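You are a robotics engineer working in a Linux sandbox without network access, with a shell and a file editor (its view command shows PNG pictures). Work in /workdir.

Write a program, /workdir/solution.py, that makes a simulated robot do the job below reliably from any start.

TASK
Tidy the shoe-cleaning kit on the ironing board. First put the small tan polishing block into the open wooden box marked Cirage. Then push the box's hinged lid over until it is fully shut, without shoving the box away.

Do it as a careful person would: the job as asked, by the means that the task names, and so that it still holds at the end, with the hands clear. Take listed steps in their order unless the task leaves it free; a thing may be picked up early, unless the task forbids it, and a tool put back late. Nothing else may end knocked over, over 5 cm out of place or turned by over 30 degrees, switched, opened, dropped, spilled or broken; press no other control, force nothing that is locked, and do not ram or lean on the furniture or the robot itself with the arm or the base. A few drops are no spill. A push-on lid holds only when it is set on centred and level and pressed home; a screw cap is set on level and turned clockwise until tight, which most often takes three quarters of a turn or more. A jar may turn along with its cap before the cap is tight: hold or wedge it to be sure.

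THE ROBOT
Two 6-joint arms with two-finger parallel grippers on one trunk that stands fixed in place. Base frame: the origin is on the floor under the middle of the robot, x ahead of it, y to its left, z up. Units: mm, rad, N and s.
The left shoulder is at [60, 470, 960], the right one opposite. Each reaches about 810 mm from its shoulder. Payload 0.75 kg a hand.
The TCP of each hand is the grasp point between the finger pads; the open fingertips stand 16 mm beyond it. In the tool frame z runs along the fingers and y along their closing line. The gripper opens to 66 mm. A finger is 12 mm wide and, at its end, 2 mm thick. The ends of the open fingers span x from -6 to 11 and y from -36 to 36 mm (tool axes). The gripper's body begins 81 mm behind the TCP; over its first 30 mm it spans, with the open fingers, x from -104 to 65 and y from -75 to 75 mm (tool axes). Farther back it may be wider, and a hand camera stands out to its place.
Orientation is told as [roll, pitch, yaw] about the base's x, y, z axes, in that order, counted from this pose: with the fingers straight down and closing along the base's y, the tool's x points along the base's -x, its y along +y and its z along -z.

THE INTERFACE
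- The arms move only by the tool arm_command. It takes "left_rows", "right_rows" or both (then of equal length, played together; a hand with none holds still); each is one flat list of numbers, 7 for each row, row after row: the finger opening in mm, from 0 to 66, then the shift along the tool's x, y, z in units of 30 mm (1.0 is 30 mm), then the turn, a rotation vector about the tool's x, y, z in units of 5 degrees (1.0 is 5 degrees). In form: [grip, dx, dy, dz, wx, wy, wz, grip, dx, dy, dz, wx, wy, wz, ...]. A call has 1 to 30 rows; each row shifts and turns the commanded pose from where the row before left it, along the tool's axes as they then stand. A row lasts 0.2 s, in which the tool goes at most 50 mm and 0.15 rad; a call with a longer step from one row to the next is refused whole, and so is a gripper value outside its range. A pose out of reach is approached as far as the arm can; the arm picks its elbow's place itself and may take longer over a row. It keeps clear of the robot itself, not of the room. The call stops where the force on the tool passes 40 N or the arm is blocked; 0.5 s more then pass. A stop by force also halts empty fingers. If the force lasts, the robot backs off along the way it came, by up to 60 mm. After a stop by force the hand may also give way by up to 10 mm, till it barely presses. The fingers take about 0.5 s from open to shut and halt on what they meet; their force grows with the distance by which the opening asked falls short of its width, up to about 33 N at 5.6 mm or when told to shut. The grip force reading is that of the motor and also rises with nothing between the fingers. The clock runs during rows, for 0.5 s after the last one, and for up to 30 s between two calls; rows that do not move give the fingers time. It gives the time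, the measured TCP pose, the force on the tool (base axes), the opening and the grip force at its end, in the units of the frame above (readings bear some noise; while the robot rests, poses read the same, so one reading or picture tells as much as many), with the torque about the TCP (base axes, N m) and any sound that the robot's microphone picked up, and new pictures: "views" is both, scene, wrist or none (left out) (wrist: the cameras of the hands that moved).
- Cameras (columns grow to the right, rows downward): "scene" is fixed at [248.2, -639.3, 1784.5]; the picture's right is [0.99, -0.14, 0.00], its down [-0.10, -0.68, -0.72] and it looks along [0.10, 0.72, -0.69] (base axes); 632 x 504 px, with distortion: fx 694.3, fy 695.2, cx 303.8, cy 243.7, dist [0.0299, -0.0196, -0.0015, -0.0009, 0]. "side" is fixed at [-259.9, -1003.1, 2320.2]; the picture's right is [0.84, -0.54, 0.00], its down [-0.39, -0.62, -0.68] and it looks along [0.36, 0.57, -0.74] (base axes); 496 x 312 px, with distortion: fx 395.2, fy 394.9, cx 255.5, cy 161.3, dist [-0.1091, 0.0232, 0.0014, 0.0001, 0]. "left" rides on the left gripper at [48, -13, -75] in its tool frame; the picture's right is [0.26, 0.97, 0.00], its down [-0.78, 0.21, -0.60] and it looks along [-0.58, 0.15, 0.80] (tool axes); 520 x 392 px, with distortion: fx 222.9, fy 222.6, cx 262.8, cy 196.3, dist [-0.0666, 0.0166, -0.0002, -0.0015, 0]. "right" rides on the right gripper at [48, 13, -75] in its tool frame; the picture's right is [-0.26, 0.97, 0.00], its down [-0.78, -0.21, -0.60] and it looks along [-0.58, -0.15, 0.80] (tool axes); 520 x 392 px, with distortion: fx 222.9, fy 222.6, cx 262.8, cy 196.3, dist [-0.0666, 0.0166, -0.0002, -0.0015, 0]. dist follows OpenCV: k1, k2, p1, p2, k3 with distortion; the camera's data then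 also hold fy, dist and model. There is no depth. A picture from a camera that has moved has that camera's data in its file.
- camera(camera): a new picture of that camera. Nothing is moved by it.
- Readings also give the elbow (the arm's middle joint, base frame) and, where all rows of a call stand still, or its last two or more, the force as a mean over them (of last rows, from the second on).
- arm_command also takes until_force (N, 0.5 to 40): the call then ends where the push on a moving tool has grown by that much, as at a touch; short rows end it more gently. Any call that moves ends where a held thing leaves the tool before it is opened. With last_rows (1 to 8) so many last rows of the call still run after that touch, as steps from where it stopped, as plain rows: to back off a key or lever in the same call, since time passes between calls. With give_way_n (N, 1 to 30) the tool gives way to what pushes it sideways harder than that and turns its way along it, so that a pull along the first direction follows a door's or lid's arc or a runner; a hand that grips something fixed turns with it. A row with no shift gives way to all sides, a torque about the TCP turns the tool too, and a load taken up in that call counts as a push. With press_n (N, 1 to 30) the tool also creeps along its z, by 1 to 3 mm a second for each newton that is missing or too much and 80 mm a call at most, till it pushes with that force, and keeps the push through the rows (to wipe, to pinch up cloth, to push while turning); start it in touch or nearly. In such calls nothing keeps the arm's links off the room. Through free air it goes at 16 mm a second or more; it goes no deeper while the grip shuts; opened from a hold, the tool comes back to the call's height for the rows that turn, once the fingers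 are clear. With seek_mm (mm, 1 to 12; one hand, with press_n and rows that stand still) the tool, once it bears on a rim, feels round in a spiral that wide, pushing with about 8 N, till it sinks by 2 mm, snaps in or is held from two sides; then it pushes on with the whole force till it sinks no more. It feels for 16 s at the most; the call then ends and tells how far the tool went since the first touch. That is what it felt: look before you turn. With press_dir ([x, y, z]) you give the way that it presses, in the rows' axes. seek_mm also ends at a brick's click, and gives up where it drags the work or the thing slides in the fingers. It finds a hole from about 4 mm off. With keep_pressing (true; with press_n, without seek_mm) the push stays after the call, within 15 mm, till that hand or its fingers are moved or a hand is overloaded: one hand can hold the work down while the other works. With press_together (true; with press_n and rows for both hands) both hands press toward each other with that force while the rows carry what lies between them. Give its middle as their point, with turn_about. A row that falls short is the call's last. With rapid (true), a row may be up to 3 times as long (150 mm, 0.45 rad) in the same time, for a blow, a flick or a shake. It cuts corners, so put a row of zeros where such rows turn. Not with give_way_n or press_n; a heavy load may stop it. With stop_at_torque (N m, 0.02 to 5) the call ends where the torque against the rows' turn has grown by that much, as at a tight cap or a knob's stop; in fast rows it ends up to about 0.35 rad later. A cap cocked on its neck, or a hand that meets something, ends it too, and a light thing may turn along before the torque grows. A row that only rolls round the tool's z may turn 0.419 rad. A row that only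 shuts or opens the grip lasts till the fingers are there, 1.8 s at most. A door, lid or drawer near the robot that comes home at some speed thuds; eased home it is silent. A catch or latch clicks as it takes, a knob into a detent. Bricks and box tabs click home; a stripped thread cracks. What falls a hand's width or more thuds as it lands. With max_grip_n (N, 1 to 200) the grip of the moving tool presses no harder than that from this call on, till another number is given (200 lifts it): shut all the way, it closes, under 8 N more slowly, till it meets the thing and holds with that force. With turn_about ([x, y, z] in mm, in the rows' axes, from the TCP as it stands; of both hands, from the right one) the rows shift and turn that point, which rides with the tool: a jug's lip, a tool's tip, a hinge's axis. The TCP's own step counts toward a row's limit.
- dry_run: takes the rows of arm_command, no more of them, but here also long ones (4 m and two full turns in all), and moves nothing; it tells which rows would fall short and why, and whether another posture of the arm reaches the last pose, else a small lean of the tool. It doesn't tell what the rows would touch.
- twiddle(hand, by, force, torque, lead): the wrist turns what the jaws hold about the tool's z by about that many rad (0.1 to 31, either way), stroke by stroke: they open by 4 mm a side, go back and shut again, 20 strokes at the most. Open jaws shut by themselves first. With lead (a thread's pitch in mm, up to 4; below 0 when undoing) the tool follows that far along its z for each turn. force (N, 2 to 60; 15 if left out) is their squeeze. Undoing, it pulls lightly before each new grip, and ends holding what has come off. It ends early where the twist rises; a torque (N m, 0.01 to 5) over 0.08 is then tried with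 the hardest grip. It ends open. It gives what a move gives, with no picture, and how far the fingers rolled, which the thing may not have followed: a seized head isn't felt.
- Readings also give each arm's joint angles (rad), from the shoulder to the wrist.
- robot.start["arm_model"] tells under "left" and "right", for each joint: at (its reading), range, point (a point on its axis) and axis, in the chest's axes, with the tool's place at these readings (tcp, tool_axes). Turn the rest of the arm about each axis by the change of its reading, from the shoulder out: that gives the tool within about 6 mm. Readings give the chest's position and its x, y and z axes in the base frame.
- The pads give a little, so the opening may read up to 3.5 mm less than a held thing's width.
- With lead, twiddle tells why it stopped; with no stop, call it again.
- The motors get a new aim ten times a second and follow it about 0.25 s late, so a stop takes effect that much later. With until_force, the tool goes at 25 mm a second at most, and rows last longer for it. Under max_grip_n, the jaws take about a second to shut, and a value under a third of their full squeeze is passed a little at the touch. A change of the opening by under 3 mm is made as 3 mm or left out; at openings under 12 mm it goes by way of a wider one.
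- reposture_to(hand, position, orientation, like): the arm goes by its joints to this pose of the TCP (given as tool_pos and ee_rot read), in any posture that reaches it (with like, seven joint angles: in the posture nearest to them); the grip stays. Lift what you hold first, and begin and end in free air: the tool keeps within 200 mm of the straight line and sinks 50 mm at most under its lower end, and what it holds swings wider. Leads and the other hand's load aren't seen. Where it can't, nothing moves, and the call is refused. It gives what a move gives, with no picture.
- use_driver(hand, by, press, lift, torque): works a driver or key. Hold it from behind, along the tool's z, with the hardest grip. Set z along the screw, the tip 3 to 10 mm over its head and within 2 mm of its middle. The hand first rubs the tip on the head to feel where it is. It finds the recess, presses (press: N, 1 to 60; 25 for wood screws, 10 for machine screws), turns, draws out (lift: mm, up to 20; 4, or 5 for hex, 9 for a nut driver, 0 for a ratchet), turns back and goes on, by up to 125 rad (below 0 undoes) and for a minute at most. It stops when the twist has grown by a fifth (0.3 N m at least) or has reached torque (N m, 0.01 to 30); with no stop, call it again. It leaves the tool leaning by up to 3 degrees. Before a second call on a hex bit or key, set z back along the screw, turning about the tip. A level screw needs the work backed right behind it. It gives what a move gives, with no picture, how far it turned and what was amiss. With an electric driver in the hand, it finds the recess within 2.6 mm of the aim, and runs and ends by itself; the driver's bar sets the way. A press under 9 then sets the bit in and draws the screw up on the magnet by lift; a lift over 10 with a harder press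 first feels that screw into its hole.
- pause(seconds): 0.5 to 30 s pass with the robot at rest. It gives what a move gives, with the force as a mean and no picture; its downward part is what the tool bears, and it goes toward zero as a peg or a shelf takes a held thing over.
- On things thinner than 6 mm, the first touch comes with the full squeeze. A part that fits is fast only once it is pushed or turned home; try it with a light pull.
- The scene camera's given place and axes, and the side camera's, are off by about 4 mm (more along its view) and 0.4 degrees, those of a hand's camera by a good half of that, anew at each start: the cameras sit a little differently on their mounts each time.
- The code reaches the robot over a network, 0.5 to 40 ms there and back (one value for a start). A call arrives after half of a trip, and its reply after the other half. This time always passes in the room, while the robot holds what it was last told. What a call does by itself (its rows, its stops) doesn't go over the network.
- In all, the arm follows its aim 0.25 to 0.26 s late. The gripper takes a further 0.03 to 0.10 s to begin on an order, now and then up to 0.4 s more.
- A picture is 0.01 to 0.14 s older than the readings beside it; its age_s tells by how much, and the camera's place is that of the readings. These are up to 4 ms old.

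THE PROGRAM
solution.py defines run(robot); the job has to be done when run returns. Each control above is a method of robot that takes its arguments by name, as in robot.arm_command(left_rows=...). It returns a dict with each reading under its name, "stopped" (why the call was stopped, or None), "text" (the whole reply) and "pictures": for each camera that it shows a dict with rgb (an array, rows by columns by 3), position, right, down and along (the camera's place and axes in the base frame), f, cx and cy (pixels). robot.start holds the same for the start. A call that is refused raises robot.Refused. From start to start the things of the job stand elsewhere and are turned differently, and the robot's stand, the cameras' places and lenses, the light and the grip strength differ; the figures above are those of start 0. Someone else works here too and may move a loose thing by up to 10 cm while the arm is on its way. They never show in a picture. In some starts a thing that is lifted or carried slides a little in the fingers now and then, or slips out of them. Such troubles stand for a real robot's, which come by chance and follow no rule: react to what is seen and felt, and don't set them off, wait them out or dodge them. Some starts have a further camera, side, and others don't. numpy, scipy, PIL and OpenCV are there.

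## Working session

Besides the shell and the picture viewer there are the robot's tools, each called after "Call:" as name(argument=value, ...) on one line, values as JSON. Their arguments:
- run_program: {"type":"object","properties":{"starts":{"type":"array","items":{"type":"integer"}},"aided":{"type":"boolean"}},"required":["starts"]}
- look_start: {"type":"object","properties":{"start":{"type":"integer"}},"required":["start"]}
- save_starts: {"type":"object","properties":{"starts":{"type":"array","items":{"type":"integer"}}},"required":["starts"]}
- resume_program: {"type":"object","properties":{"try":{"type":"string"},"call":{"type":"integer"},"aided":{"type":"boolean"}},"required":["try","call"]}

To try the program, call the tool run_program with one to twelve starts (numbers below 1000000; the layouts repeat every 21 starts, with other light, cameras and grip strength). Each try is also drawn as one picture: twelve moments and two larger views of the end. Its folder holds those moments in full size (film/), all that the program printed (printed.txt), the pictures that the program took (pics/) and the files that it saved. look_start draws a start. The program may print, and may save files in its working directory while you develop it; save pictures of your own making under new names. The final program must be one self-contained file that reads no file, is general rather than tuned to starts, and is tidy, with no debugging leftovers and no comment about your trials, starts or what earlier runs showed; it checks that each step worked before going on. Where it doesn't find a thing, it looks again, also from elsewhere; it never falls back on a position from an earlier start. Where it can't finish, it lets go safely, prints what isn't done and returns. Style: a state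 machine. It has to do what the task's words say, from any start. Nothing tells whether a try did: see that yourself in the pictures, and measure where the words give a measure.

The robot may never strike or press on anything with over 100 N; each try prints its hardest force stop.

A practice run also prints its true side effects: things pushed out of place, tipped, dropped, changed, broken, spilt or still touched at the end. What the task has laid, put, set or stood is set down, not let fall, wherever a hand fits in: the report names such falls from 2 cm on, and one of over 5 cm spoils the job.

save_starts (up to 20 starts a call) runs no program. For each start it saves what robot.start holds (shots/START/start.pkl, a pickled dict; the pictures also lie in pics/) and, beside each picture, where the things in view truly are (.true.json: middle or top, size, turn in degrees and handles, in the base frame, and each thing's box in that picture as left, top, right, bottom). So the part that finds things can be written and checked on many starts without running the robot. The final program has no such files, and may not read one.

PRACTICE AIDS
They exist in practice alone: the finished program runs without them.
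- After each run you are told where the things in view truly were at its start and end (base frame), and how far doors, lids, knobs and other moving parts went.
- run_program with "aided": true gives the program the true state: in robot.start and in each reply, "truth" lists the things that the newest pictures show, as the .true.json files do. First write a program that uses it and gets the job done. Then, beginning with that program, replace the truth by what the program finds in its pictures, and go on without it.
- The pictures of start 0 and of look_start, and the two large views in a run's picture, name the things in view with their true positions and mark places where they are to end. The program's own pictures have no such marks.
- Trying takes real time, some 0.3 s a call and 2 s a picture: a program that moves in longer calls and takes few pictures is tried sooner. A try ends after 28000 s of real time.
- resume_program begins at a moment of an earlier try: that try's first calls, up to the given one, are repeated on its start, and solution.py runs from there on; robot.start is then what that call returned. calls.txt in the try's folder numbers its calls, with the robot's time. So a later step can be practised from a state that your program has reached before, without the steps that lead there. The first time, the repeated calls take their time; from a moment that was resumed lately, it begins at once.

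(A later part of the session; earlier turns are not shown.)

```bash
cd /workdir/dev/src; cat f_poses.py g_arm.py
```

```text
# ---------------------------------------------------------------------------- key poses

BOX_MARGIN, BLOCK_MARGIN, BOARD_MARGIN, FURNITURE_MARGIN = 5.0, 3.0, 4.0, 14.0
GRASP_DEPTH = 23.0      # how far the fingertips reach below the block's top
SIGHT = unit([-0.3, 0, 0.95])       # tool axes: the middle of the hand camera's clear view
QUARTER_TURNS = np.round(Rotation.create_group("O").as_matrix())


class Scene:
    """Where the things are, as far as is known.

    room and box are places (x, y, yaw), lid is an angle, block is its pose while it lies and held its pose in the
    hand while it is carried. What is not known is None. idle is the space that the resting arm takes.
    """

    def __init__(self):
        self.room = self.box = self.block = self.held = self.idle = None
        self.lid, self.stowed = LID_OPEN, False

    def furniture(self, wary=1.0):
        room = standing(self.room)
        found = [Obstacle(part.at(room), FURNITURE_MARGIN * wary ** 0.3) for part in FURNITURE]
        found += [Obstacle(part.at(room), BOARD_MARGIN * wary) for part in (BOARD, IRON_REST)]
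        return found + [Obstacle(part, FURNITURE_MARGIN) for part in (ROBOT_TABLE, self.idle) if part is not None]

    def box_parts(self, wary=1.0, hollow=False, lid=True):
        if self.box is None:
            return [Obstacle(ANYWHERE_ON_BOARD.at(standing(self.room)), BOX_MARGIN)]
        parts = BOX_WALLS if hollow else [BOX_BODY]
        if lid:
            parts = parts + [part.at(lid_frame(self.lid)) for part in (LID, LID_TAB)]
        return [Obstacle(part.at(standing(self.box)), BOX_MARGIN * wary) for part in parts]

    def loose_things(self, wary=1.0, hollow=False, block=True):
        found = self.box_parts(wary, hollow)
        if block and self.block is not None:
            found.append(Obstacle(Cuboid(self.block, BLOCK_HALF), BLOCK_MARGIN * wary))
        return found

    def obstacles(self, wary=1.0, hollow=False, block=True):
        return self.furniture(wary) + self.loose_things(wary, hollow, block)


def leaning(samples):
    """Rotations for rows of (yaw, lean about x, lean about y)."""
    return turn(samples[:, 1:2] * X + samples[:, 2:3] * Y) @ turn(samples[:, :1] * Z)


def squared(rotations):
    """The nearest rotations by whole quarter turns."""
    return QUARTER_TURNS[np.argmax(np.einsum("...ij,kij->...k", rotations, QUARTER_TURNS), axis=-1)]


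def height_of(rotations):
    """How far the block's middle lies over its lowest point."""
    return np.abs(rotations[..., 2, :]) @ BLOCK_HALF


def sweep(q, other):
    return np.linalg.norm((q - other) * JOINT_SWEEP, axis=-1)


def choose_view(space, targets, screens, near, tried, rng):
    """A posture, close to near, in which the hand camera sees the targets from a new side, and its cost.

    screens are the (body, pose) pairs that may hide targets; tried are the places it has looked from.
    """
    camera, middle = space.model.camera, targets.mean(axis=0)

    def rate(samples):
        rotations = leaning(samples) @ DOWN
        eyes = middle + samples[:, 4:6] @ (X, Y) - samples[:, 3:4] * (rotations @ SIGHT)
        poses = frame(rotations, eyes - rotations @ camera)
        q, cost = space.rate(poses)
        x, y, z = np.moveaxis(apply(inverse(poses), targets) - camera, -1, 0)
        outside = np.maximum(np.abs(np.arctan2(-x, z) - 0.3) - 0.22, 0) + np.maximum(np.abs(np.arctan2(y, z)) - 0.5, 0)
        unseen = hidden(np.tile(targets, (len(eyes), 1)), np.repeat(eyes, len(targets), axis=0), screens)
        cost += 60 * np.mean(outside + unseen.reshape(outside.shape), axis=1) + sweep(q, near) / 100
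        cost += ((samples[:, 3] - 250) / 60) ** 2
        return q, cost + sum(30 * np.exp(-np.sum((eyes - eye) ** 2, axis=1) / 120 ** 2) for eye in tried)

    sample, cost = evolve(lambda samples: rate(samples)[1], (-np.pi, -1.1, -1.1, 180, -90, -90),
                          (np.pi, 1.1, 1.1, 480, 90, 90), rng, rounds=30)
    return rate(sample[None])[0][0], cost


def grips(block):
    """The ways to take the block from above: the tool's axes in the block's frame, and the free length."""
    axis = np.abs(block[2, :3]).argmax()
    up = np.eye(3)[axis] * np.sign(block[2, axis])
    for closing in (Y, Z):
        if not closing @ up:
            for side in (-1, 1):
                axes = np.array([np.cross(side * closing, -up), side * closing, -up]).T
                yield axes, np.abs(axes[:, 0]) @ BLOCK_HALF


def held_poses(axes, samples):
    """The block's poses in the hand for rows of (shift along the block, pitch of the hand)."""
    top = np.abs(axes[:, 2]) @ BLOCK_HALF
    tips = samples[:, :1] * axes[:, 0] + (GRASP_DEPTH - top - 6 * np.abs(np.sin(samples[:, 1:2]))) * axes[:, 2]
    return inverse(frame(axes @ turn(samples[:, 1:2] * Y), tips) @ shifted(z=-FINGER_TIP))


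class Placing:
    """Rates ways to lay the block into the box, with the fingers closing along the box's length.

    A sample is (x, y, yaw, lean x, lean y) of the block in the box's frame, the gap under it,
    and the shift and lean (x, y, lean x, lean y) of the hand where it enters over the rim.
    """

    LOW = np.array([-45, -25, -0.6, -0.6, -0.6, 1, -35, -30, -0.8, -0.8])
    HIGH = np.array([45, 25, 0.6, 0.6, 0.6, 25, 35, 30, 0.8, 0.8])
    FACINGS = (np.pi / 2, -np.pi / 2)
    STAGES = np.array([0, 0.3, 0.55, 0.8, 1])[:, None, None]

    def __init__(self, model, scene, facing):
        self.model, self.box, self.facing = model, standing(scene.box), facing
        self.space = Space(model, scene.obstacles(hollow=True, block=False), GRIP_RELEASE)
        self.around = scene.box_parts(hollow=True)

    def poses(self, samples, held):
        """The tool's poses at the box's floor and over its rim, and how far the block's middle falls."""
        posture = DOWN @ squared(held[..., :3, :3])
        lying = leaning(samples[:, 2:5] + self.facing * X) @ posture
        fall = height_of(lying) + samples[:, 5] - height_of(posture)
        low = frame(lying, np.c_[samples[:, :2], BOX_WALL + height_of(lying) + samples[:, 5]])
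        over = turn(samples[:, 8:9] * X + samples[:, 9:10] * Y) @ lying
        high = frame(over, np.c_[samples[:, :2] + samples[:, 6:8], BOX_HEIGHT + 18 + height_of(over)])
        return self.box @ low @ inverse(held), self.box @ high @ inverse(held), fall

    def rate(self, samples, held):
        """Postures at the box's floor and over its rim, and the costs."""
        low, high, fall = self.poses(samples, held)
        (q_low, cost_low), (q_high, cost_high) = self.space.rate(low), self.space.rate(high)
        cost = cost_low + 0.4 * cost_high + (fall / 7) ** 2 + np.maximum(fall - 14, 0) * 4
        good = np.flatnonzero(cost < 1000)
        cost[cost >= 1000] += 1000
        if len(good):
            q = (q_low[good] + self.STAGES * (q_high - q_low)[good]).reshape(-1, 6)
            blocks = self.model.tool(q) @ np.tile(np.broadcast_to(held, low.shape)[good], (len(self.STAGES), 1, 1))
            centres = apply(blocks, BLOCK_SPHERES[:, :3])
            crowding = crowding_of(np.hstack([(cuboid.distances(centres) - BLOCK_SPHERES[:, 3]) / margin
                                              for cuboid, margin in self.around]))
            crowding[len(good):-len(good)] += self.space.crowding(q[len(good):-len(good)])
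            cost[good] += 0.4 * np.minimum(crowding.reshape(-1, len(good)).sum(axis=0), 1000)
            cost[good] += sweep(q_high, q_low)[good] / 100
        return q_low, q_high, cost


Grasp = namedtuple("Grasp", "held cost")
Laying = namedtuple("Laying", "facing sample low high cost")
Push = namedtuple("Push", "sample path cost")


def cheapest(choices):
    return min(choices, key=lambda choice: choice.cost)


def persist(search, good_enough):
    """Repeats a search, which may get caught in a poor choice, while its result is within reach but dear."""
    best = search()
    for _ in range(3):
        if good_enough < best.cost < 1000:
            best = cheapest([best, search()])
    return best


def choose_grasp(model, scene, rng):
    """The block's pose in the hand that serves best both to take it and to lay it into the box."""
    space, options = Space(model, scene.obstacles(block=False), GRIP_OPEN), list(grips(scene.block))

    def choose(placing):
        def rate(samples):
            helds = np.array([held_poses(axes, samples[:, :2] * (length, 1)) for axes, length in options])
            q, costs = (np.array(part) for part in zip(*[space.rate(scene.block @ inverse(held)) for held in helds]))
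            _, q_high, cost = placing.rate(samples[:, 2:], helds[0])
            costs = costs + sweep(q, q_high) / 150
            return (helds[costs.argmin(axis=0), np.arange(len(samples))],
                    costs.min(axis=0) + cost + 8 * samples[:, 0] ** 2 + 3 * samples[:, 1] ** 2)

        sample, cost = evolve(lambda samples: rate(samples)[1], np.r_[-0.45, -0.6, Placing.LOW],
                              np.r_[0.45, 0.6, Placing.HIGH], rng)
        return Grasp(rate(sample[None])[0][0], cost)

    return persist(lambda: cheapest(choose(Placing(model, scene, facing)) for facing in Placing.FACINGS), 24)


def choose_laying(model, scene, rng, like=None):
    """How to lay the block, as it is held, into the box; with like, close to that earlier choice."""
    def choose(facing, near=None):
        placing = Placing(model, scene, facing)
        sample, cost = evolve(lambda samples: placing.rate(samples, scene.held)[2], Placing.LOW, Placing.HIGH, rng, near)
        low, high, _ = placing.rate(sample[None], scene.held)
        return Laying(facing, sample, low[0], high[0], cost)

    if like:
        return choose(like.facing, like.sample)
    return persist(lambda: cheapest(choose(facing) for facing in Placing.FACINGS), 18)


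def choose_setting_down(model, scene, near, rng):
    """A posture that sets the held block down on a free part of the board close to near, and its cost."""
    space, room = Space(model, scene.obstacles(), GRIP_OPEN, scene.held), standing(scene.room)
    posture = DOWN @ squared(scene.held[:3, :3])

    def rate(samples):
        blocks = room @ frame(turn(samples[:, 2:] * Z) @ posture, samples * (X + Y) + (height_of(posture) + 2) * Z)
        q, cost = space.rate(blocks @ inverse(scene.held))
        return q, cost + np.linalg.norm(blocks[:, :3, 3] - near, axis=1) / 10

    sample, cost = evolve(lambda samples: rate(samples)[1], (-135, -750, -np.pi), (135, -55, np.pi), rng)
    return rate(sample[None])[0][0], cost


class Pushing:
    """Rates ways to push the lid over with one finger of the open hand on its outer face.

    A sample is the fingertip's place on the lid (along the hinge, from the hinge), the hand's (yaw, lean x, lean y)
    at the first touch, the share of the lid's turn that the hand follows, and by its sign the finger.
    """

    LOW, HIGH = (-78, 65, -np.pi, -1.6, -1.6, -0.3, -1), (78, 108, np.pi, 1.6, 1.6, 1, 1)
    RUN_UP, DRAW_BACK = 16.0, 45.0

    def __init__(self, model, scene):
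        self.box = standing(scene.box)
        self.space = Space(model, scene.furniture(wary=2) + scene.box_parts(wary=2, lid=False), GRIP_OPEN)
        self.fingers = hand_spheres(GRIP_OPEN, model.camera[1])[:FINGER_SPHERES]
        end = LID_FALLS - rad(17) if scene.lid > LID_FALLS else 0
        self.angles = np.r_[scene.lid, np.linspace(scene.lid, end, 5), end]

    def poses(self, samples, pushers):
        """The tool's poses (stages x samples), and how far the tip stands off the lid where a flank pushes it."""
        lids = self.box @ lid_frame(self.angles)[:, None]
        turned = turn(np.multiply.outer(self.angles[0] - self.angles, samples[:, 5:6]) * self.box[:3, 0])
        rotations = np.swapaxes(lids[..., :3, :3], -1, -2) @ turned @ leaning(samples[:, 2:5]) @ DOWN
        local = frame(rotations, samples[:, :3] * (1, -1, 0)) @ frame(origin=-self.fingers[pushers.argmax(axis=1), :3])
        centres, radii = apply(local, self.fingers[:, :3]), self.fingers[:, 3]
        over = pushers & np.all(LID.beyond(centres)[1][..., :2] < radii[:, None], axis=-1)
        standoff = np.max(np.where(over, radii - centres[..., 2], 0), axis=-1)
        local[..., 2, 3] += LID_THICK + standoff
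        local[0, :, 2, 3] += self.RUN_UP
        local[-1] = local[-1] @ shifted(z=-self.DRAW_BACK)
        return lids @ local, standoff

    def rate(self, samples):
        """Postures (stages x samples) and costs."""
        pushers = np.outer(samples[:, 6], self.fingers[:, 1]) >= 0
        poses, standoff = self.poses(samples, pushers)
        q, cost = (part.reshape(standoff.shape + part.shape[1:]) for part in self.space.rate(poses.reshape(-1, 4, 4)))
        cost = cost.max(axis=0) + cost.mean(axis=0) + sweep(q[1:], q[:-1]).sum(axis=0) / 100
        cost += (standoff.max(axis=0) / 10) ** 2 + 3 * (samples[:, 0] / 70) ** 4 + ((samples[:, 1] - 93) / 12) ** 2
        good = np.flatnonzero(cost < 1000)
        cost[cost >= 1000] += 1000
        for stage, angle in enumerate(self.angles if len(good) else []):
            centres = self.space.centres(q[stage, good])
            gaps = self._lid_gaps(centres, angle)
            if stage:
                gaps[:, :FINGER_SPHERES] += 99 * pushers[good]
            cost[good] += 0.3 * crowding_of(gaps)
            for fallen in (0.7, 0.4) if angle < LID_FALLS + rad(10) else ():
                gaps = self._lid_gaps(centres, angle * fallen)
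                cost[good] += 0.1 * crowding_of(gaps[:, FINGER_SPHERES:]) + 0.3 * (gaps.min(axis=1) < 1)
        return q, cost

    def _lid_gaps(self, centres, angle):
        lid = self.box @ lid_frame(angle)
        return (np.minimum(LID.at(lid).distances(centres), LID_TAB.at(lid).distances(centres)) - self.space.radii) / 6


def choose_push(model, scene, near, rng, like=None):
    """How to push the lid, starting close to the posture near; with like, as in that earlier choice."""
    pushing = Pushing(model, scene)

    def rate(samples):
        q, costs = pushing.rate(samples)
        return q, costs + sweep(q[0], near) / 200

    def choose():
        sample = like.sample if like else evolve(lambda samples: rate(samples)[1], Pushing.LOW, Pushing.HIGH, rng)[0]
        q, costs = rate(sample[None])
        return Push(sample, q[:, 0], costs[0])

    return choose() if like else persist(choose, 14)


# ---------------------------------------------------------------------------- moving an arm

JOINT_DOUBT = np.array([12, 12, 12, 45, 35, 50]) / 1000     # how far a joint may truly be from its reading
JOINT_DRIFT = np.array([6, 6, 9, 13, 13, 13]) / 1000        # how much of that may change over a long move
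FRICTION = np.array([2, 12, 7, 2.5, 4, 3.5]) / 1000         # how far a turning joint trails its command
MOST_LAG = 0.012 + 3 * FRICTION


class Upset(Exception):
    """Something is not as planned."""


class Arm:
    """Moves one arm along paths of true postures; its camera's error is how far the joints are from their readings."""

    def __init__(self, robot, side):
        self.robot, self.side = robot, side
        self.model, self.camera = ArmModel(robot.start, side), Camera(JOINT_DOUBT)
        self._read(robot.start)
        self.aim, self.heading, self.grip = self.reading, np.zeros(6), GRIP_OPEN
        self.calibrated = False

    def _read(self, reply):
        self.reading = np.array(reply[f"{self.side}_joint angles"])[self.model.joints]
        self.opening = reply[f"{self.side}_grip_width"]

    def posture(self):
        return self.reading + self.camera.error

    def pose(self):
        return self.model.tool(self.posture())

    def spheres(self):
        return self.model.spheres(self.posture(), self.opening)

    def steps(self, path):
        """How far the hand moves (mm, its turning counted in) and turns (rad) in each step of a path."""
        poses = self.model.tool(path)
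        moves = inverse(poses[:-1]) @ poses[1:]
        turns = np.linalg.norm(turn_vector(moves[:, :3, :3]), axis=1)
        return np.linalg.norm(moves[:, :3, 3], axis=1) + 60 * turns, turns

    def distance(self, goal):
        return self.steps(np.array([self.posture(), goal]))[0][0]

    def set_grip(self, opening):
        self.grip = opening
        self._command(np.tile([opening, 0, 0, 0, 0, 0, 0], (4, 1)))

    def follow(self, path, paces, tolerance):
        """Goes along a finely divided path at these mm per row, then makes up for what it falls short."""
        self.camera.add_doubt(JOINT_DRIFT * np.clip(travel(path).sum() / 300, 0.25, 1))
        self._play(path, paces)
        for _ in range(2):
            if tolerance < self.distance(path[-1]) < 25:
                self._play(np.linspace(self.posture(), path[-1], 8), 6)
        if self.distance(path[-1]) > 12 + tolerance:
            raise Upset("the arm falls short of its aim")

    def _play(self, path, paces):
        """Shifts the command as the path shifts, and further by the friction where a joint turns back."""
        headings = [self.heading]
        for step in np.diff(path, axis=0):
            headings.append(np.clip(headings[-1] + step / 0.002, -1, 1))
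        lag = np.clip(self.aim - self.reading, -MOST_LAG, MOST_LAG)
        aims = self.reading + lag + path - path[0] + FRICTION * (np.array(headings) - self.heading)
        aims[0] = self.aim
        lengths, turns = self.steps(aims)
        clock = np.r_[0, np.cumsum(np.maximum(lengths / paces, turns / 0.11) + 1e-6)]
        ticks = np.linspace(0, clock[-1], int(clock[-1]) + 2)
        poses = self.model.tool(np.array([np.interp(ticks, clock, joint) for joint in aims.T]).T)
        moves = inverse(poses[:-1]) @ poses[1:]
        rows = np.c_[np.full(len(moves), self.grip), moves[:, :3, 3] / 30, turn_vector(moves[:, :3, :3]) / rad(5)]
        self._command(np.vstack([rows, [self.grip, 0, 0, 0, 0, 0, 0]]))
        self.aim, self.heading = aims[-1], headings[-1]

    def _command(self, rows):
        for first in range(0, len(rows), 30):
            reply = self.robot.arm_command(**{f"{self.side}_rows": np.float64(rows[first:first + 30]).ravel().tolist()})
            self._read(reply)
            if reply["stopped"]:
                self.aim, self.heading = self.reading, np.zeros(6)
                raise Upset(f"the arm stopped: {reply['stopped']}")
```

```bash
cd /workdir/dev/src; cat h_watch.py i_job.py; cd ..; cat harness.py rep.py lib.py
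```

```text
# ---------------------------------------------------------------------------- keeping watch

FIXED_DOUBT = np.array([2.5, 2.5, 2.5, 0.003, 0.003, 0.003])    # how far a fixed camera may be from its given pose
WHOLE_BLOCK = Body("tan", [Cuboid(frame(), BLOCK_HALF + 2)], 8)
CONVINCING, SURE = 0.55, 0.75                                   # shares of an outline that find their edge


def moved_by(pose, other):
    change = difference(pose, other)
    return np.linalg.norm(change[:3]) + 90 * np.linalg.norm(change[3:])


class Watch:
    """Keeps the scene, and what is known of the cameras' errors, up to date."""

    def __init__(self, robot, arms):
        self.robot, self.arms, self.scene = robot, {arm.side: arm for arm in arms}, Scene()
        self.cameras = {name: Camera(FIXED_DOUBT) for name in robot.start["pictures"] if name not in self.arms}
        self.first_pictures = [self._picture(name, data) for name, data in robot.start["pictures"].items()]
        self.pictures = []

    def _picture(self, name, data):
        given = given_pose(data)
        if name in self.cameras:
            self.cameras[name].add_doubt(0.1 * FIXED_DOUBT)
            spheres = np.vstack([arm.spheres() for arm in self.arms.values()]) + (0, 0, 0, 12)
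            return Picture(data, self.cameras[name], lambda error: nudged(given, error), spheres)
        arm = self.arms[name]
        reading, mount = arm.reading, inverse(arm.model.tool(arm.reading)) @ given
        return Picture(data, arm.camera, lambda error: arm.model.tool(reading + error) @ mount,
                       arm.spheres()[:FINGER_SPHERES] + (0, 0, 0, 3))

    def first_look(self):
        self.scene.room = find_room(self.first_pictures).values
        pictures = [picture for picture in self.first_pictures if picture.camera in self.cameras.values()]
        self._follow_box(pictures, [LID_OPEN])
        self._follow_block(pictures)

    def check_room(self):
        self.scene.room = find_room(self.first_pictures + self.pictures).values

    def look(self, arm, lids=None):
        """Looks with the arm's camera and the fixed ones; lids are the angles at which the lid may now be."""
        scene = self.scene
        self.pictures = pictures = [self._picture(name, self.robot.camera(camera=name)["pictures"][name])
                                    for name in [arm.side, *self.cameras]]
        if scene.held is not None:
            self._follow_held(pictures[0], arm.pose())
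            pictures = [picture.without([(WHOLE_BLOCK, arm.pose() @ scene.held)]) for picture in pictures]
        self._follow_box(pictures, lids or [scene.lid])
        if scene.held is None and not scene.stowed:
            self._follow_block(pictures)

    def _screens(self, box=True, block=True):
        """The parts that may hide others."""
        scene = self.scene
        parts = [(CABINET_LOOK, standing(scene.room))]
        if box and scene.box is not None:
            parts += box_parts(scene.box, scene.lid)
        if block and scene.block is not None:
            parts += [(BLOCK_LOOK, scene.block)]
        return parts

    def _follow_box(self, pictures, lids):
        scene, others, found = self.scene, self._screens(box=False), []
        if scene.box is not None:
            spread = (4, 4, 0.02, 0.04 if len(lids) == 1 else 0.2)
            found = [max((fit_box(pictures, scene.box, lid, spread, others) for lid in lids), key=Fit.score)]
            if found[0].least_agreement() < SURE:
                places = scene.box + grid(*[np.arange(-120, 121, 10)] * 2, rad(np.arange(-40, 41, 8)))
                other = find_box(pictures, places, found[0].values[3], others)
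                if other.score() > found[0].score() + 0.05 * found[0].length.sum():
                    found = [other]
        if not found or found[0].agreement() < CONVINCING:
            found += [find_box(pictures, board_places(scene.room, 40, 14, 10), lid, others) for lid in lids]
        self.box_fit = best = max(found, key=Fit.score)
        if best.agreement() >= CONVINCING:
            best.teach_cameras()
            scene.box, scene.lid = best.values[:3], best.values[3]

    def _follow_block(self, pictures):
        scene, others = self.scene, self._screens(block=False)
        if scene.block is not None:
            block = scene.block
            self.block_fit = best = fit(pictures, lambda values: [(BLOCK_LOOK, slid(block, values))], np.zeros(3), (5, 5, 0.08), others)
            if best.length.sum() < 8:
                return
            if best.least_agreement() >= CONVINCING:
                best.teach_cameras()
                scene.block = slid(block, best.values)
                return
        scene.block = None
        self.block_fit = best = find_block(pictures, scene.room, others, np.eye(3))
        if best.agreement() >= SURE and best.length.sum() > 12:
            scene.block = lying_block(best.values, np.eye(3))

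    def _follow_held(self, picture, tool):
        held = self.scene.held
        self.block_fit = best = fit([picture.fixed()], lambda values: [(BLOCK_LOOK, tool @ nudged(held, values))], np.zeros(6),
                   (5, 1, 5, 0.015, 0.12, 0.015), self._screens(), FROM_FAR[4:])
        if best.agreement() >= CONVINCING:
            self.scene.held = nudged(held, best.values)


# ---------------------------------------------------------------------------- the job

LID_SHUT = rad(3.5)
FEASIBLE = 120          # the highest cost of a choice that is still carried out
MOST_VISITS = 8


class Job:
    """The state machine: each state is a method that returns the next one."""

    def __init__(self, robot):
        self.robot, self.rng = robot, np.random.default_rng(0)
        self.arms = [Arm(robot, side) for side in ("left", "right")]
        self.watch = Watch(robot, self.arms)
        self.scene = self.watch.scene
        self.arm = self.grasp = self.laying = self.push = None
        self.viewpoints = []

    def run(self):
        state, visits = self.find_things, Counter()
        while state:
            visits[state] += 1
            if visits[state] > MOST_VISITS and state != self.take_stock:
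                print("Not done.")
                return
            try:
                print("STATE", state.__name__)
                state = state()
            except (Upset, self.robot.Refused) as upset:
                print(f"{state.__name__}: {upset}")
                state = self.take_stock

    # ---- states

    def find_things(self):
        self.watch.first_look()
        return self.choose_hand

    def take_stock(self):
        scene = self.scene
        if scene.held is not None and not self.holds_block():
            scene.held = None
        self.watch.look(self.arm)
        if scene.held is not None:
            return self.carry_block
        if not scene.stowed:
            return self.choose_hand
        return self.reach_lid if scene.lid > LID_SHUT else self.withdraw

    def choose_hand(self):
        choices = []
        for arm in self.arms_in_reach():
            self.scene.idle = self.space_of_other(arm)
            choices.append((choose_grasp(arm.model, self.scene, self.rng), arm))
        self.grasp, arm = min(choices, key=lambda choice: choice[0].cost + 15 * (choice[1] is not self.arm))
        print("grasp", arm.side, [round(c[0].cost) for c in choices])
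        self.use(arm)
        return self.reach_block if arm.calibrated else self.survey

    def survey(self):
        scene = self.scene
        targets = np.vstack([apply(scene.block, grid((-35, 35), (-20, 20), [20])),
                             apply(standing(scene.box), grid((-90, 90), (-60, 60), [BOX_HEIGHT + 1]))])
        self.view(targets, self.grasp_posture(60), wary=6)
        self.watch.check_room()
        self.arm.calibrated = True
        return self.choose_hand

    def reach_block(self):
        self.travel(lambda: self.grasp_posture(48), wary=3, tolerance=8)
        return self.take_block

    def take_block(self):
        scene, arm = self.scene, self.arm
        self.travel(lambda: self.grasp_posture(0), tolerance=3.5)
        arm.set_grip(GRIP_SHUT)
        scene.held, scene.block = centred(inverse(arm.pose()) @ scene.block), None
        if not self.holds_block():
            arm.set_grip(GRIP_OPEN)
            raise Upset("the fingers missed the block")
        above = arm.model.solve((shifted(z=30) @ arm.pose())[None])[0][0]
        self.travel(lambda: above, tolerance=10)
        return self.carry_block

    def carry_block(self):
        self.laying = choose_laying(self.arm.model, self.scene, self.rng)
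        print("laying", self.laying.cost, self.laying.sample)
        self.travel(lambda: self.laying_now().high, wary=2, tolerance=6)
        return self.lower_block

    def lower_block(self):
        self.travel(lambda: self.laying_now().low, hollow=True, stride=40, tolerance=3.5)
        return self.release_block

    def release_block(self):
        scene, arm = self.scene, self.arm
        arm.set_grip(GRIP_RELEASE)
        scene.held, scene.stowed = None, True
        self.travel(lambda: self.laying.high, hollow=True, tolerance=10)
        arm.set_grip(GRIP_OPEN)
        return self.reach_lid

    def reach_lid(self):
        self.push = choose_push(self.arm.model, self.scene, self.arm.posture(), self.rng)
        print("push", self.push.cost, self.push.sample)
        self.travel(lambda: self.push_now().path[0], wary=2, tolerance=5)
        return self.push_lid

    def push_lid(self):
        arm = self.arm
        path = np.vstack([arm.posture(), self.push_now().path[1:]])
        arm.follow(resampled(path, 100), 10, 10)
        self.watch.look(arm, lids=list(rad([0, 25, 50, 75, 100])))
        return self.check_lid

    def check_lid(self):
        scene = self.scene
        self.view(apply(standing(scene.box), grid((-90, 90), (-60, 60), [BOX_HEIGHT + 10])), self.arm.posture(), wary=4)
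        return self.reach_lid if scene.lid > LID_SHUT else self.withdraw

    def withdraw(self):
        print("Done.")

    # ---- helpers

    def arms_in_reach(self):
        return [arm for arm in self.arms if np.linalg.norm(self.scene.box[:2] - arm.model.shoulder[:2]) < 800]

    def space_of_other(self, arm):
        other, = (one for one in self.arms if one is not arm)
        spheres = other.spheres()
        spheres = spheres[spheres[:, 2] > other.pose()[2, 3] - 30]
        return Cuboid.between((spheres[:, :3] - spheres[:, 3:]).min(axis=0), (spheres[:, :3] + spheres[:, 3:]).max(axis=0))

    def use(self, arm):
        self.arm = arm
        self.scene.idle = self.space_of_other(arm)

    def holds_block(self):
        width = 2 * np.abs(squared(self.scene.held[:3, :3])[1]) @ BLOCK_HALF
        return width - 6 < self.arm.opening < width + 4

    def grasp_posture(self, short):
        return self.arm.model.solve((self.scene.block @ inverse(self.grasp.held) @ shifted(z=-short))[None])[0][0]

    def laying_now(self):
        self.laying = choose_laying(self.arm.model, self.scene, self.rng, self.laying)
        return self.laying

    def push_now(self):
        self.push = choose_push(self.arm.model, self.scene, self.arm.posture(), self.rng, self.push)
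        return self.push

    def view(self, targets, near, wary):
        space = Space(self.arm.model, self.scene.obstacles(wary), self.arm.opening, self.scene.held)
        goal, cost = choose_view(space, targets, box_parts(self.scene.box, self.scene.lid), near, [], self.rng)
        self.travel(lambda: goal, wary, tolerance=40)

    def travel(self, goal_now, wary=1.0, hollow=False, stride=80, tolerance=5):
        """Goes leg by leg to goal_now(), which is asked anew after the look that follows each leg."""
        scene, arm, rest, arrivals = self.scene, self.arm, None, 0
        for _ in range(16):
            goal = goal_now()
            if arm.distance(goal) < tolerance * (1 + 0.5 * max(arrivals - 1, 0)):
                return
            space = Space(arm.model, scene.obstacles(wary, hollow), arm.opening, scene.held)
            path = space.route(arm.posture(), goal, self.rng, rest)
            if path is None:
                raise Upset("there is no clear way")
            path = resampled(path, 4 + int(travel(path).sum() / 3))
            nearness = Space(arm.model, scene.loose_things(), arm.opening, scene.held).clearance(path[1:])
            legs = np.cumsum(arm.steps(path)[0] / np.maximum(1.5 * nearness, stride))
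            count = 1 + np.searchsorted(legs, legs[-1] / np.ceil(legs[-1] / 1.2) - 1e-6)
            paces = np.clip(0.8 * space.clearance(path[1:count + 1]), 8, 34 if scene.held is None else 24)
            arm.follow(path[:count + 1], paces, max(0.5 * tolerance, 0.2 * nearness[count - 1]))
            rest, arrivals = path[count:], arrivals + (count == len(legs))
            rest = rest if len(rest) > 1 else None
            self.look()
        raise Upset("the hand does not get there")

    def look(self):
        """Looks, and tells if the block is lost or a thing has been moved."""
        scene = self.scene
        if scene.held is not None and not self.holds_block():
            raise Upset("the block has left the fingers")
        before = copy.copy(scene)
        self.watch.look(self.arm)
        if moved_by(standing(scene.box), standing(before.box)) > 20:
            raise Upset("the box has been moved")
        if before.block is not None and (scene.block is None or moved_by(scene.block, before.block) > 25):
            raise Upset("the block has been moved")


def centred(held):
    """The block's pose in the hand once the jaws have squared it up between them."""
    across = held[:3, :3] @ squared(held[:3, :3])[1]
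    return frame(turn(np.cross(across, Y)) @ held[:3, :3], held[:3, 3] * (X + Z))


def run(robot):
    Job(robot).run()


# ======== development harness (not part of the final program)
import pickle, time as _time
np.set_printoptions(precision=1, suppress=True, linewidth=200)
_LOG = []; _S = dict(state='', truth={}, pics={}, t=0, F=None, calls=0, sounds=[])
import builtins
_OUT = []
def print(*a):
    text = ' '.join(str(x) for x in a); _OUT.append(text)
    if not text.startswith(('   L', '     go', 'STATE', 'grasp', 'laying', 'push ')): builtins.print(text[:200])
class _Spy:
    def __init__(s, robot):
        s.r = robot; s.start = robot.start; s.Refused = robot.Refused; s._note(robot.start)
    def _note(s, d):
        for t in d.get('truth') or []: _S['truth'][t['name']] = t
        _S['pics'].update(d.get('pictures') or {})
        if 't' in d: _S['t'] = d['t']
        _S['calls'] += 1
    def camera(s, **kw):
        d = s.r.camera(**kw); s._note(d); return d
    def arm_command(s, **kw):
        d = s.r.arm_command(**kw); s._note(d); side = [k for k in kw if k.endswith('_rows')][0][:-5]
        _S['F'] = np.array(d[side + '_force'])
        _S.setdefault('moves', []).append((kw, {k: v for k, v in d.items() if k not in ('pictures', 'truth')}))
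        if d.get('heard') or d['stopped']: print('   !! call', _S['calls'] - 1, 'heard', d.get('heard'), 'stopped', d['stopped'])
        return d
def _wrap(a, p=2 * np.pi): return (a + p / 2) % p - p / 2
def _report(w, arm, before):
    sc = w.scene; tr = _S['truth']; out = f"   L{len(_LOG)} c{_S['calls'] - 1} t{_S['t']:.0f}"
    f = lambda x: '/'.join(f'{s:.0f}:{l:.0f}' for s, l in zip(x.support, x.length))
    if getattr(w, 'box_fit', None): out += f' box[{f(w.box_fit)}] lid {np.degrees(sc.lid):.0f}'
    if getattr(w, 'block_fit', None): out += f' blk[{f(w.block_fit)}]'
    b, k, l = (tr.get(n) for n in ('shoe polish box', 'felt polishing block', 'shoe polish box lid'))
    if b and sc.box is not None:
        tb = np.array([b['centre'][0], b['centre'][1], rad(b['yaw'])])
        out += f" eB {np.r_[sc.box[:2] - tb[:2], np.degrees(_wrap(sc.box[2] - tb[2]))]}" + (f" tl {l['now']:.0f}" if l else '')
        est = sc.block if sc.held is None else arm.pose() @ sc.held
        if k and est is not None:
            out += f" eK {apply(inverse(standing(sc.box)), [est[:3, 3]])[0] - apply(inverse(standing(tb)), [k['centre']])[0]} tilt {np.degrees(np.arccos(np.abs(est[2, :3]).max())):.0f}/{k.get('tilt')}"
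    if sc.held is not None: out += f" held {sc.held[:3, 3]} w {arm.opening}"
    if arm: out += f" d {moved_by(arm.pose(), arm.model.tool(arm.reading + before['errors'][arm.side][0])):.1f} F {np.linalg.norm(_S['F']) if _S['F'] is not None else 0:.0f}"
    print(out)
    _LOG.append(dict(before=before, after=_snap(w), side=arm and arm.side, pics=dict(_S['pics']), truth=dict(tr), call=_S['calls'] - 1, state=_S['state']))
    _S['pics'] = {}; w.box_fit = w.block_fit = None
def _snap(w):
    cams = {**w.cameras, **{s: a.camera for s, a in w.arms.items()}}
    return dict(scene={k: v for k, v in vars(w.scene).items() if k != 'idle'}, errors={n: (c.error.copy(), c.doubt.copy(), c.tint_counts.astype(np.float32)) for n, c in cams.items()},
                arms={s: (a.reading.copy(), a.opening) for s, a in w.arms.items()})
def _spy_on(name):
    inner = getattr(Watch, name)
    def outer(w, *a, **kw):
        before = _snap(w); r = inner(w, *a, **kw); _report(w, a[0] if a else None, before); return r
    setattr(Watch, name, outer)
_spy_on('look'); _spy_on('first_look')
_follow = Arm.follow
def _spy_follow(arm, path, *a, **kw):
    n = _S['calls']
    try: return _follow(arm, path, *a, **kw)
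    finally: print(f"     go {arm.steps(path)[0].sum():.0f} mm, {_S['calls'] - n} calls, short {arm.distance(path[-1]):.1f}")
Arm.follow = _spy_follow
_run = run
def run(robot):
    t0 = _time.process_time()
    try: _run(_Spy(robot))
    finally:
        print('cpu %.0f s, sim %.0f s, looks %d' % (_time.process_time() - t0, _S['t'], len(_LOG)))
        open('dev.txt', 'w').write('\n'.join(_OUT) + '\n')
        pickle.dump(dict(start={k: v for k, v in robot.start.items()}, looks=_LOG, moves=_S.get('moves')), open('log.pkl', 'wb'))
# replay helpers: rebuild a Watch as it stood before/after a look of a logged try
FILES='abcdefghi'
exec(open('/workdir/dev/lib.py').read())
import glob
def log(run): return pickle.load(open(glob.glob(f'/workdir/runs/{run}*/log.pkl')[0],'rb'))
class Stub:
    def __init__(s,start): s.start=start; s.pics={}
    def camera(s,camera): return {'pictures':{camera:s.pics[camera]}}
def watch_at(G,i,when='after'):
    L=G['looks'][i]; S=L[when]; r=Stub(G['start']); r.pics=L['pics']; arms=[Arm(r,s) for s in ('left','right')]; w=Watch(r,arms)
    for a in arms: a.reading,a.opening=S['arms'][a.side]
    for n,c in {**w.cameras,**{a.side:a.camera for a in arms}}.items():
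        c.error,c.doubt,c.tint_counts=(np.array(x,float) for x in S['errors'][n])
    vars(w.scene).update(S['scene'])
    return w,w.arms.get(L['side']),L
def overlay(G,i,name=None,S=1,raw=False):
    w,arm,L=watch_at(G,i); name=name or arm.side; data=L['pics'][name]; pic=w._picture(name,data); sc=w.scene
    parts=box_parts(sc.box,sc.lid) if sc.box is not None else []
    blk=sc.block if sc.held is None else arm.pose()@sc.held
    if blk is not None: parts=parts+[(BLOCK_LOOK,blk)]
    im=show(pic,data,pic.pose(),[] if raw else parts,S)
    cv2.putText(im,f'L{i}',(24,40),0,0.7,(255,255,255),2); return im
if __name__=='__main__':
    G=log(sys.argv[1]); idx=eval(sys.argv[2]); name=sys.argv[3] if len(sys.argv)>3 and sys.argv[3]!='-' else None
    montage([overlay(G,i,name) for i in idx],int(sys.argv[4]) if len(sys.argv)>4 else 3)
import pickle,sys,time
from build import source
exec(source(globals().get('FILES','abcd'))); exec(open('/workdir/dev/truth.py').read())
from common import load
from mont import montage
np.set_printoptions(precision=1,suppress=True,linewidth=200)
DOWN=np.diag([-1.,1,-1])
def tool_of(d,side): return frame(Rotation.from_euler('xyz',d[side+'_ee_rot']).as_matrix()@DOWN,d[side+'_tool_pos'])
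def show(pic,data,pose,parts,S=1,col=(0,255,0),others=()):
    lens=np.array([[data['f'],0,data['cx']],[0,data['fy'],data['cy']],[0,0,1]]); ideal=lens.copy(); ideal[:2,2]=pic.centre
    maps=cv2.initUndistortRectifyMap(lens,np.array(data['dist'],float),None,ideal,pic.size,cv2.CV_32FC1)
    im=cv2.remap(data['rgb'],*maps,cv2.INTER_LINEAR); im[...,2][pic.seen==0]=np.maximum(im[...,2][pic.seen==0],90)
    im=cv2.resize(im,None,fx=S,fy=S,interpolation=cv2.INTER_CUBIC)
    if not parts: return im
    ix,nn,ly=contours(pic,pose,parts,list(others)); P=edge_points(parts)[ix]
    for (u,v),l in zip((pic.project(P,pose)+.5)*S-.5,ly):
        cv2.circle(im,(int(u*4),int(v*4)),4,(0,255,255) if l=='light' else col,-1,cv2.LINE_AA,2)
    return im
def robot_spheres(st,d):
    out=[]
    for side in ('left','right'):
        m=ArmModel(st,side); links,cen,r=m.body(d[side+'_grip_width']); L=m.links(np.array(d[side+'_joint angles'])[m.joints])[0,links]
        out.append(np.c_[(L[:,:3,:3]@cen[...,None])[...,0]+L[:,:3,3],r+12])
    return np.vstack(out)
FS=[2.5,2.5,2.5,.003,.003,.003]
def fixed_pics(st,d,names):
    sp=robot_spheres(st,d)
    return [Picture(d['pictures'][n],Camera(FS),lambda e,n=n:nudged(given_pose(d['pictures'][n]),e),sp) for n in names if n in d['pictures']]
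def wrap(a,p=2*np.pi): return (a+p/2)%p-p/2
def hand_pic(st,d,side,cam=None):
    cam=cam or Camera((.012,.012,.012,.045,.035,.05))
    m=ArmModel(st,side); q=np.array(d[side+'_joint angles'])[m.joints]; tool=m.tool(q+cam.error)
    h=hand_spheres(d[side+'_grip_width'],m.camera[1])[:30]; sp=np.c_[apply(tool,h[:,:3]),h[:,3]+3]
    mount=inverse(m.tool(q))@given_pose(d['pictures'][side])
    return Picture(d['pictures'][side],cam,lambda e:m.tool(q+e)@mount,sp)
```

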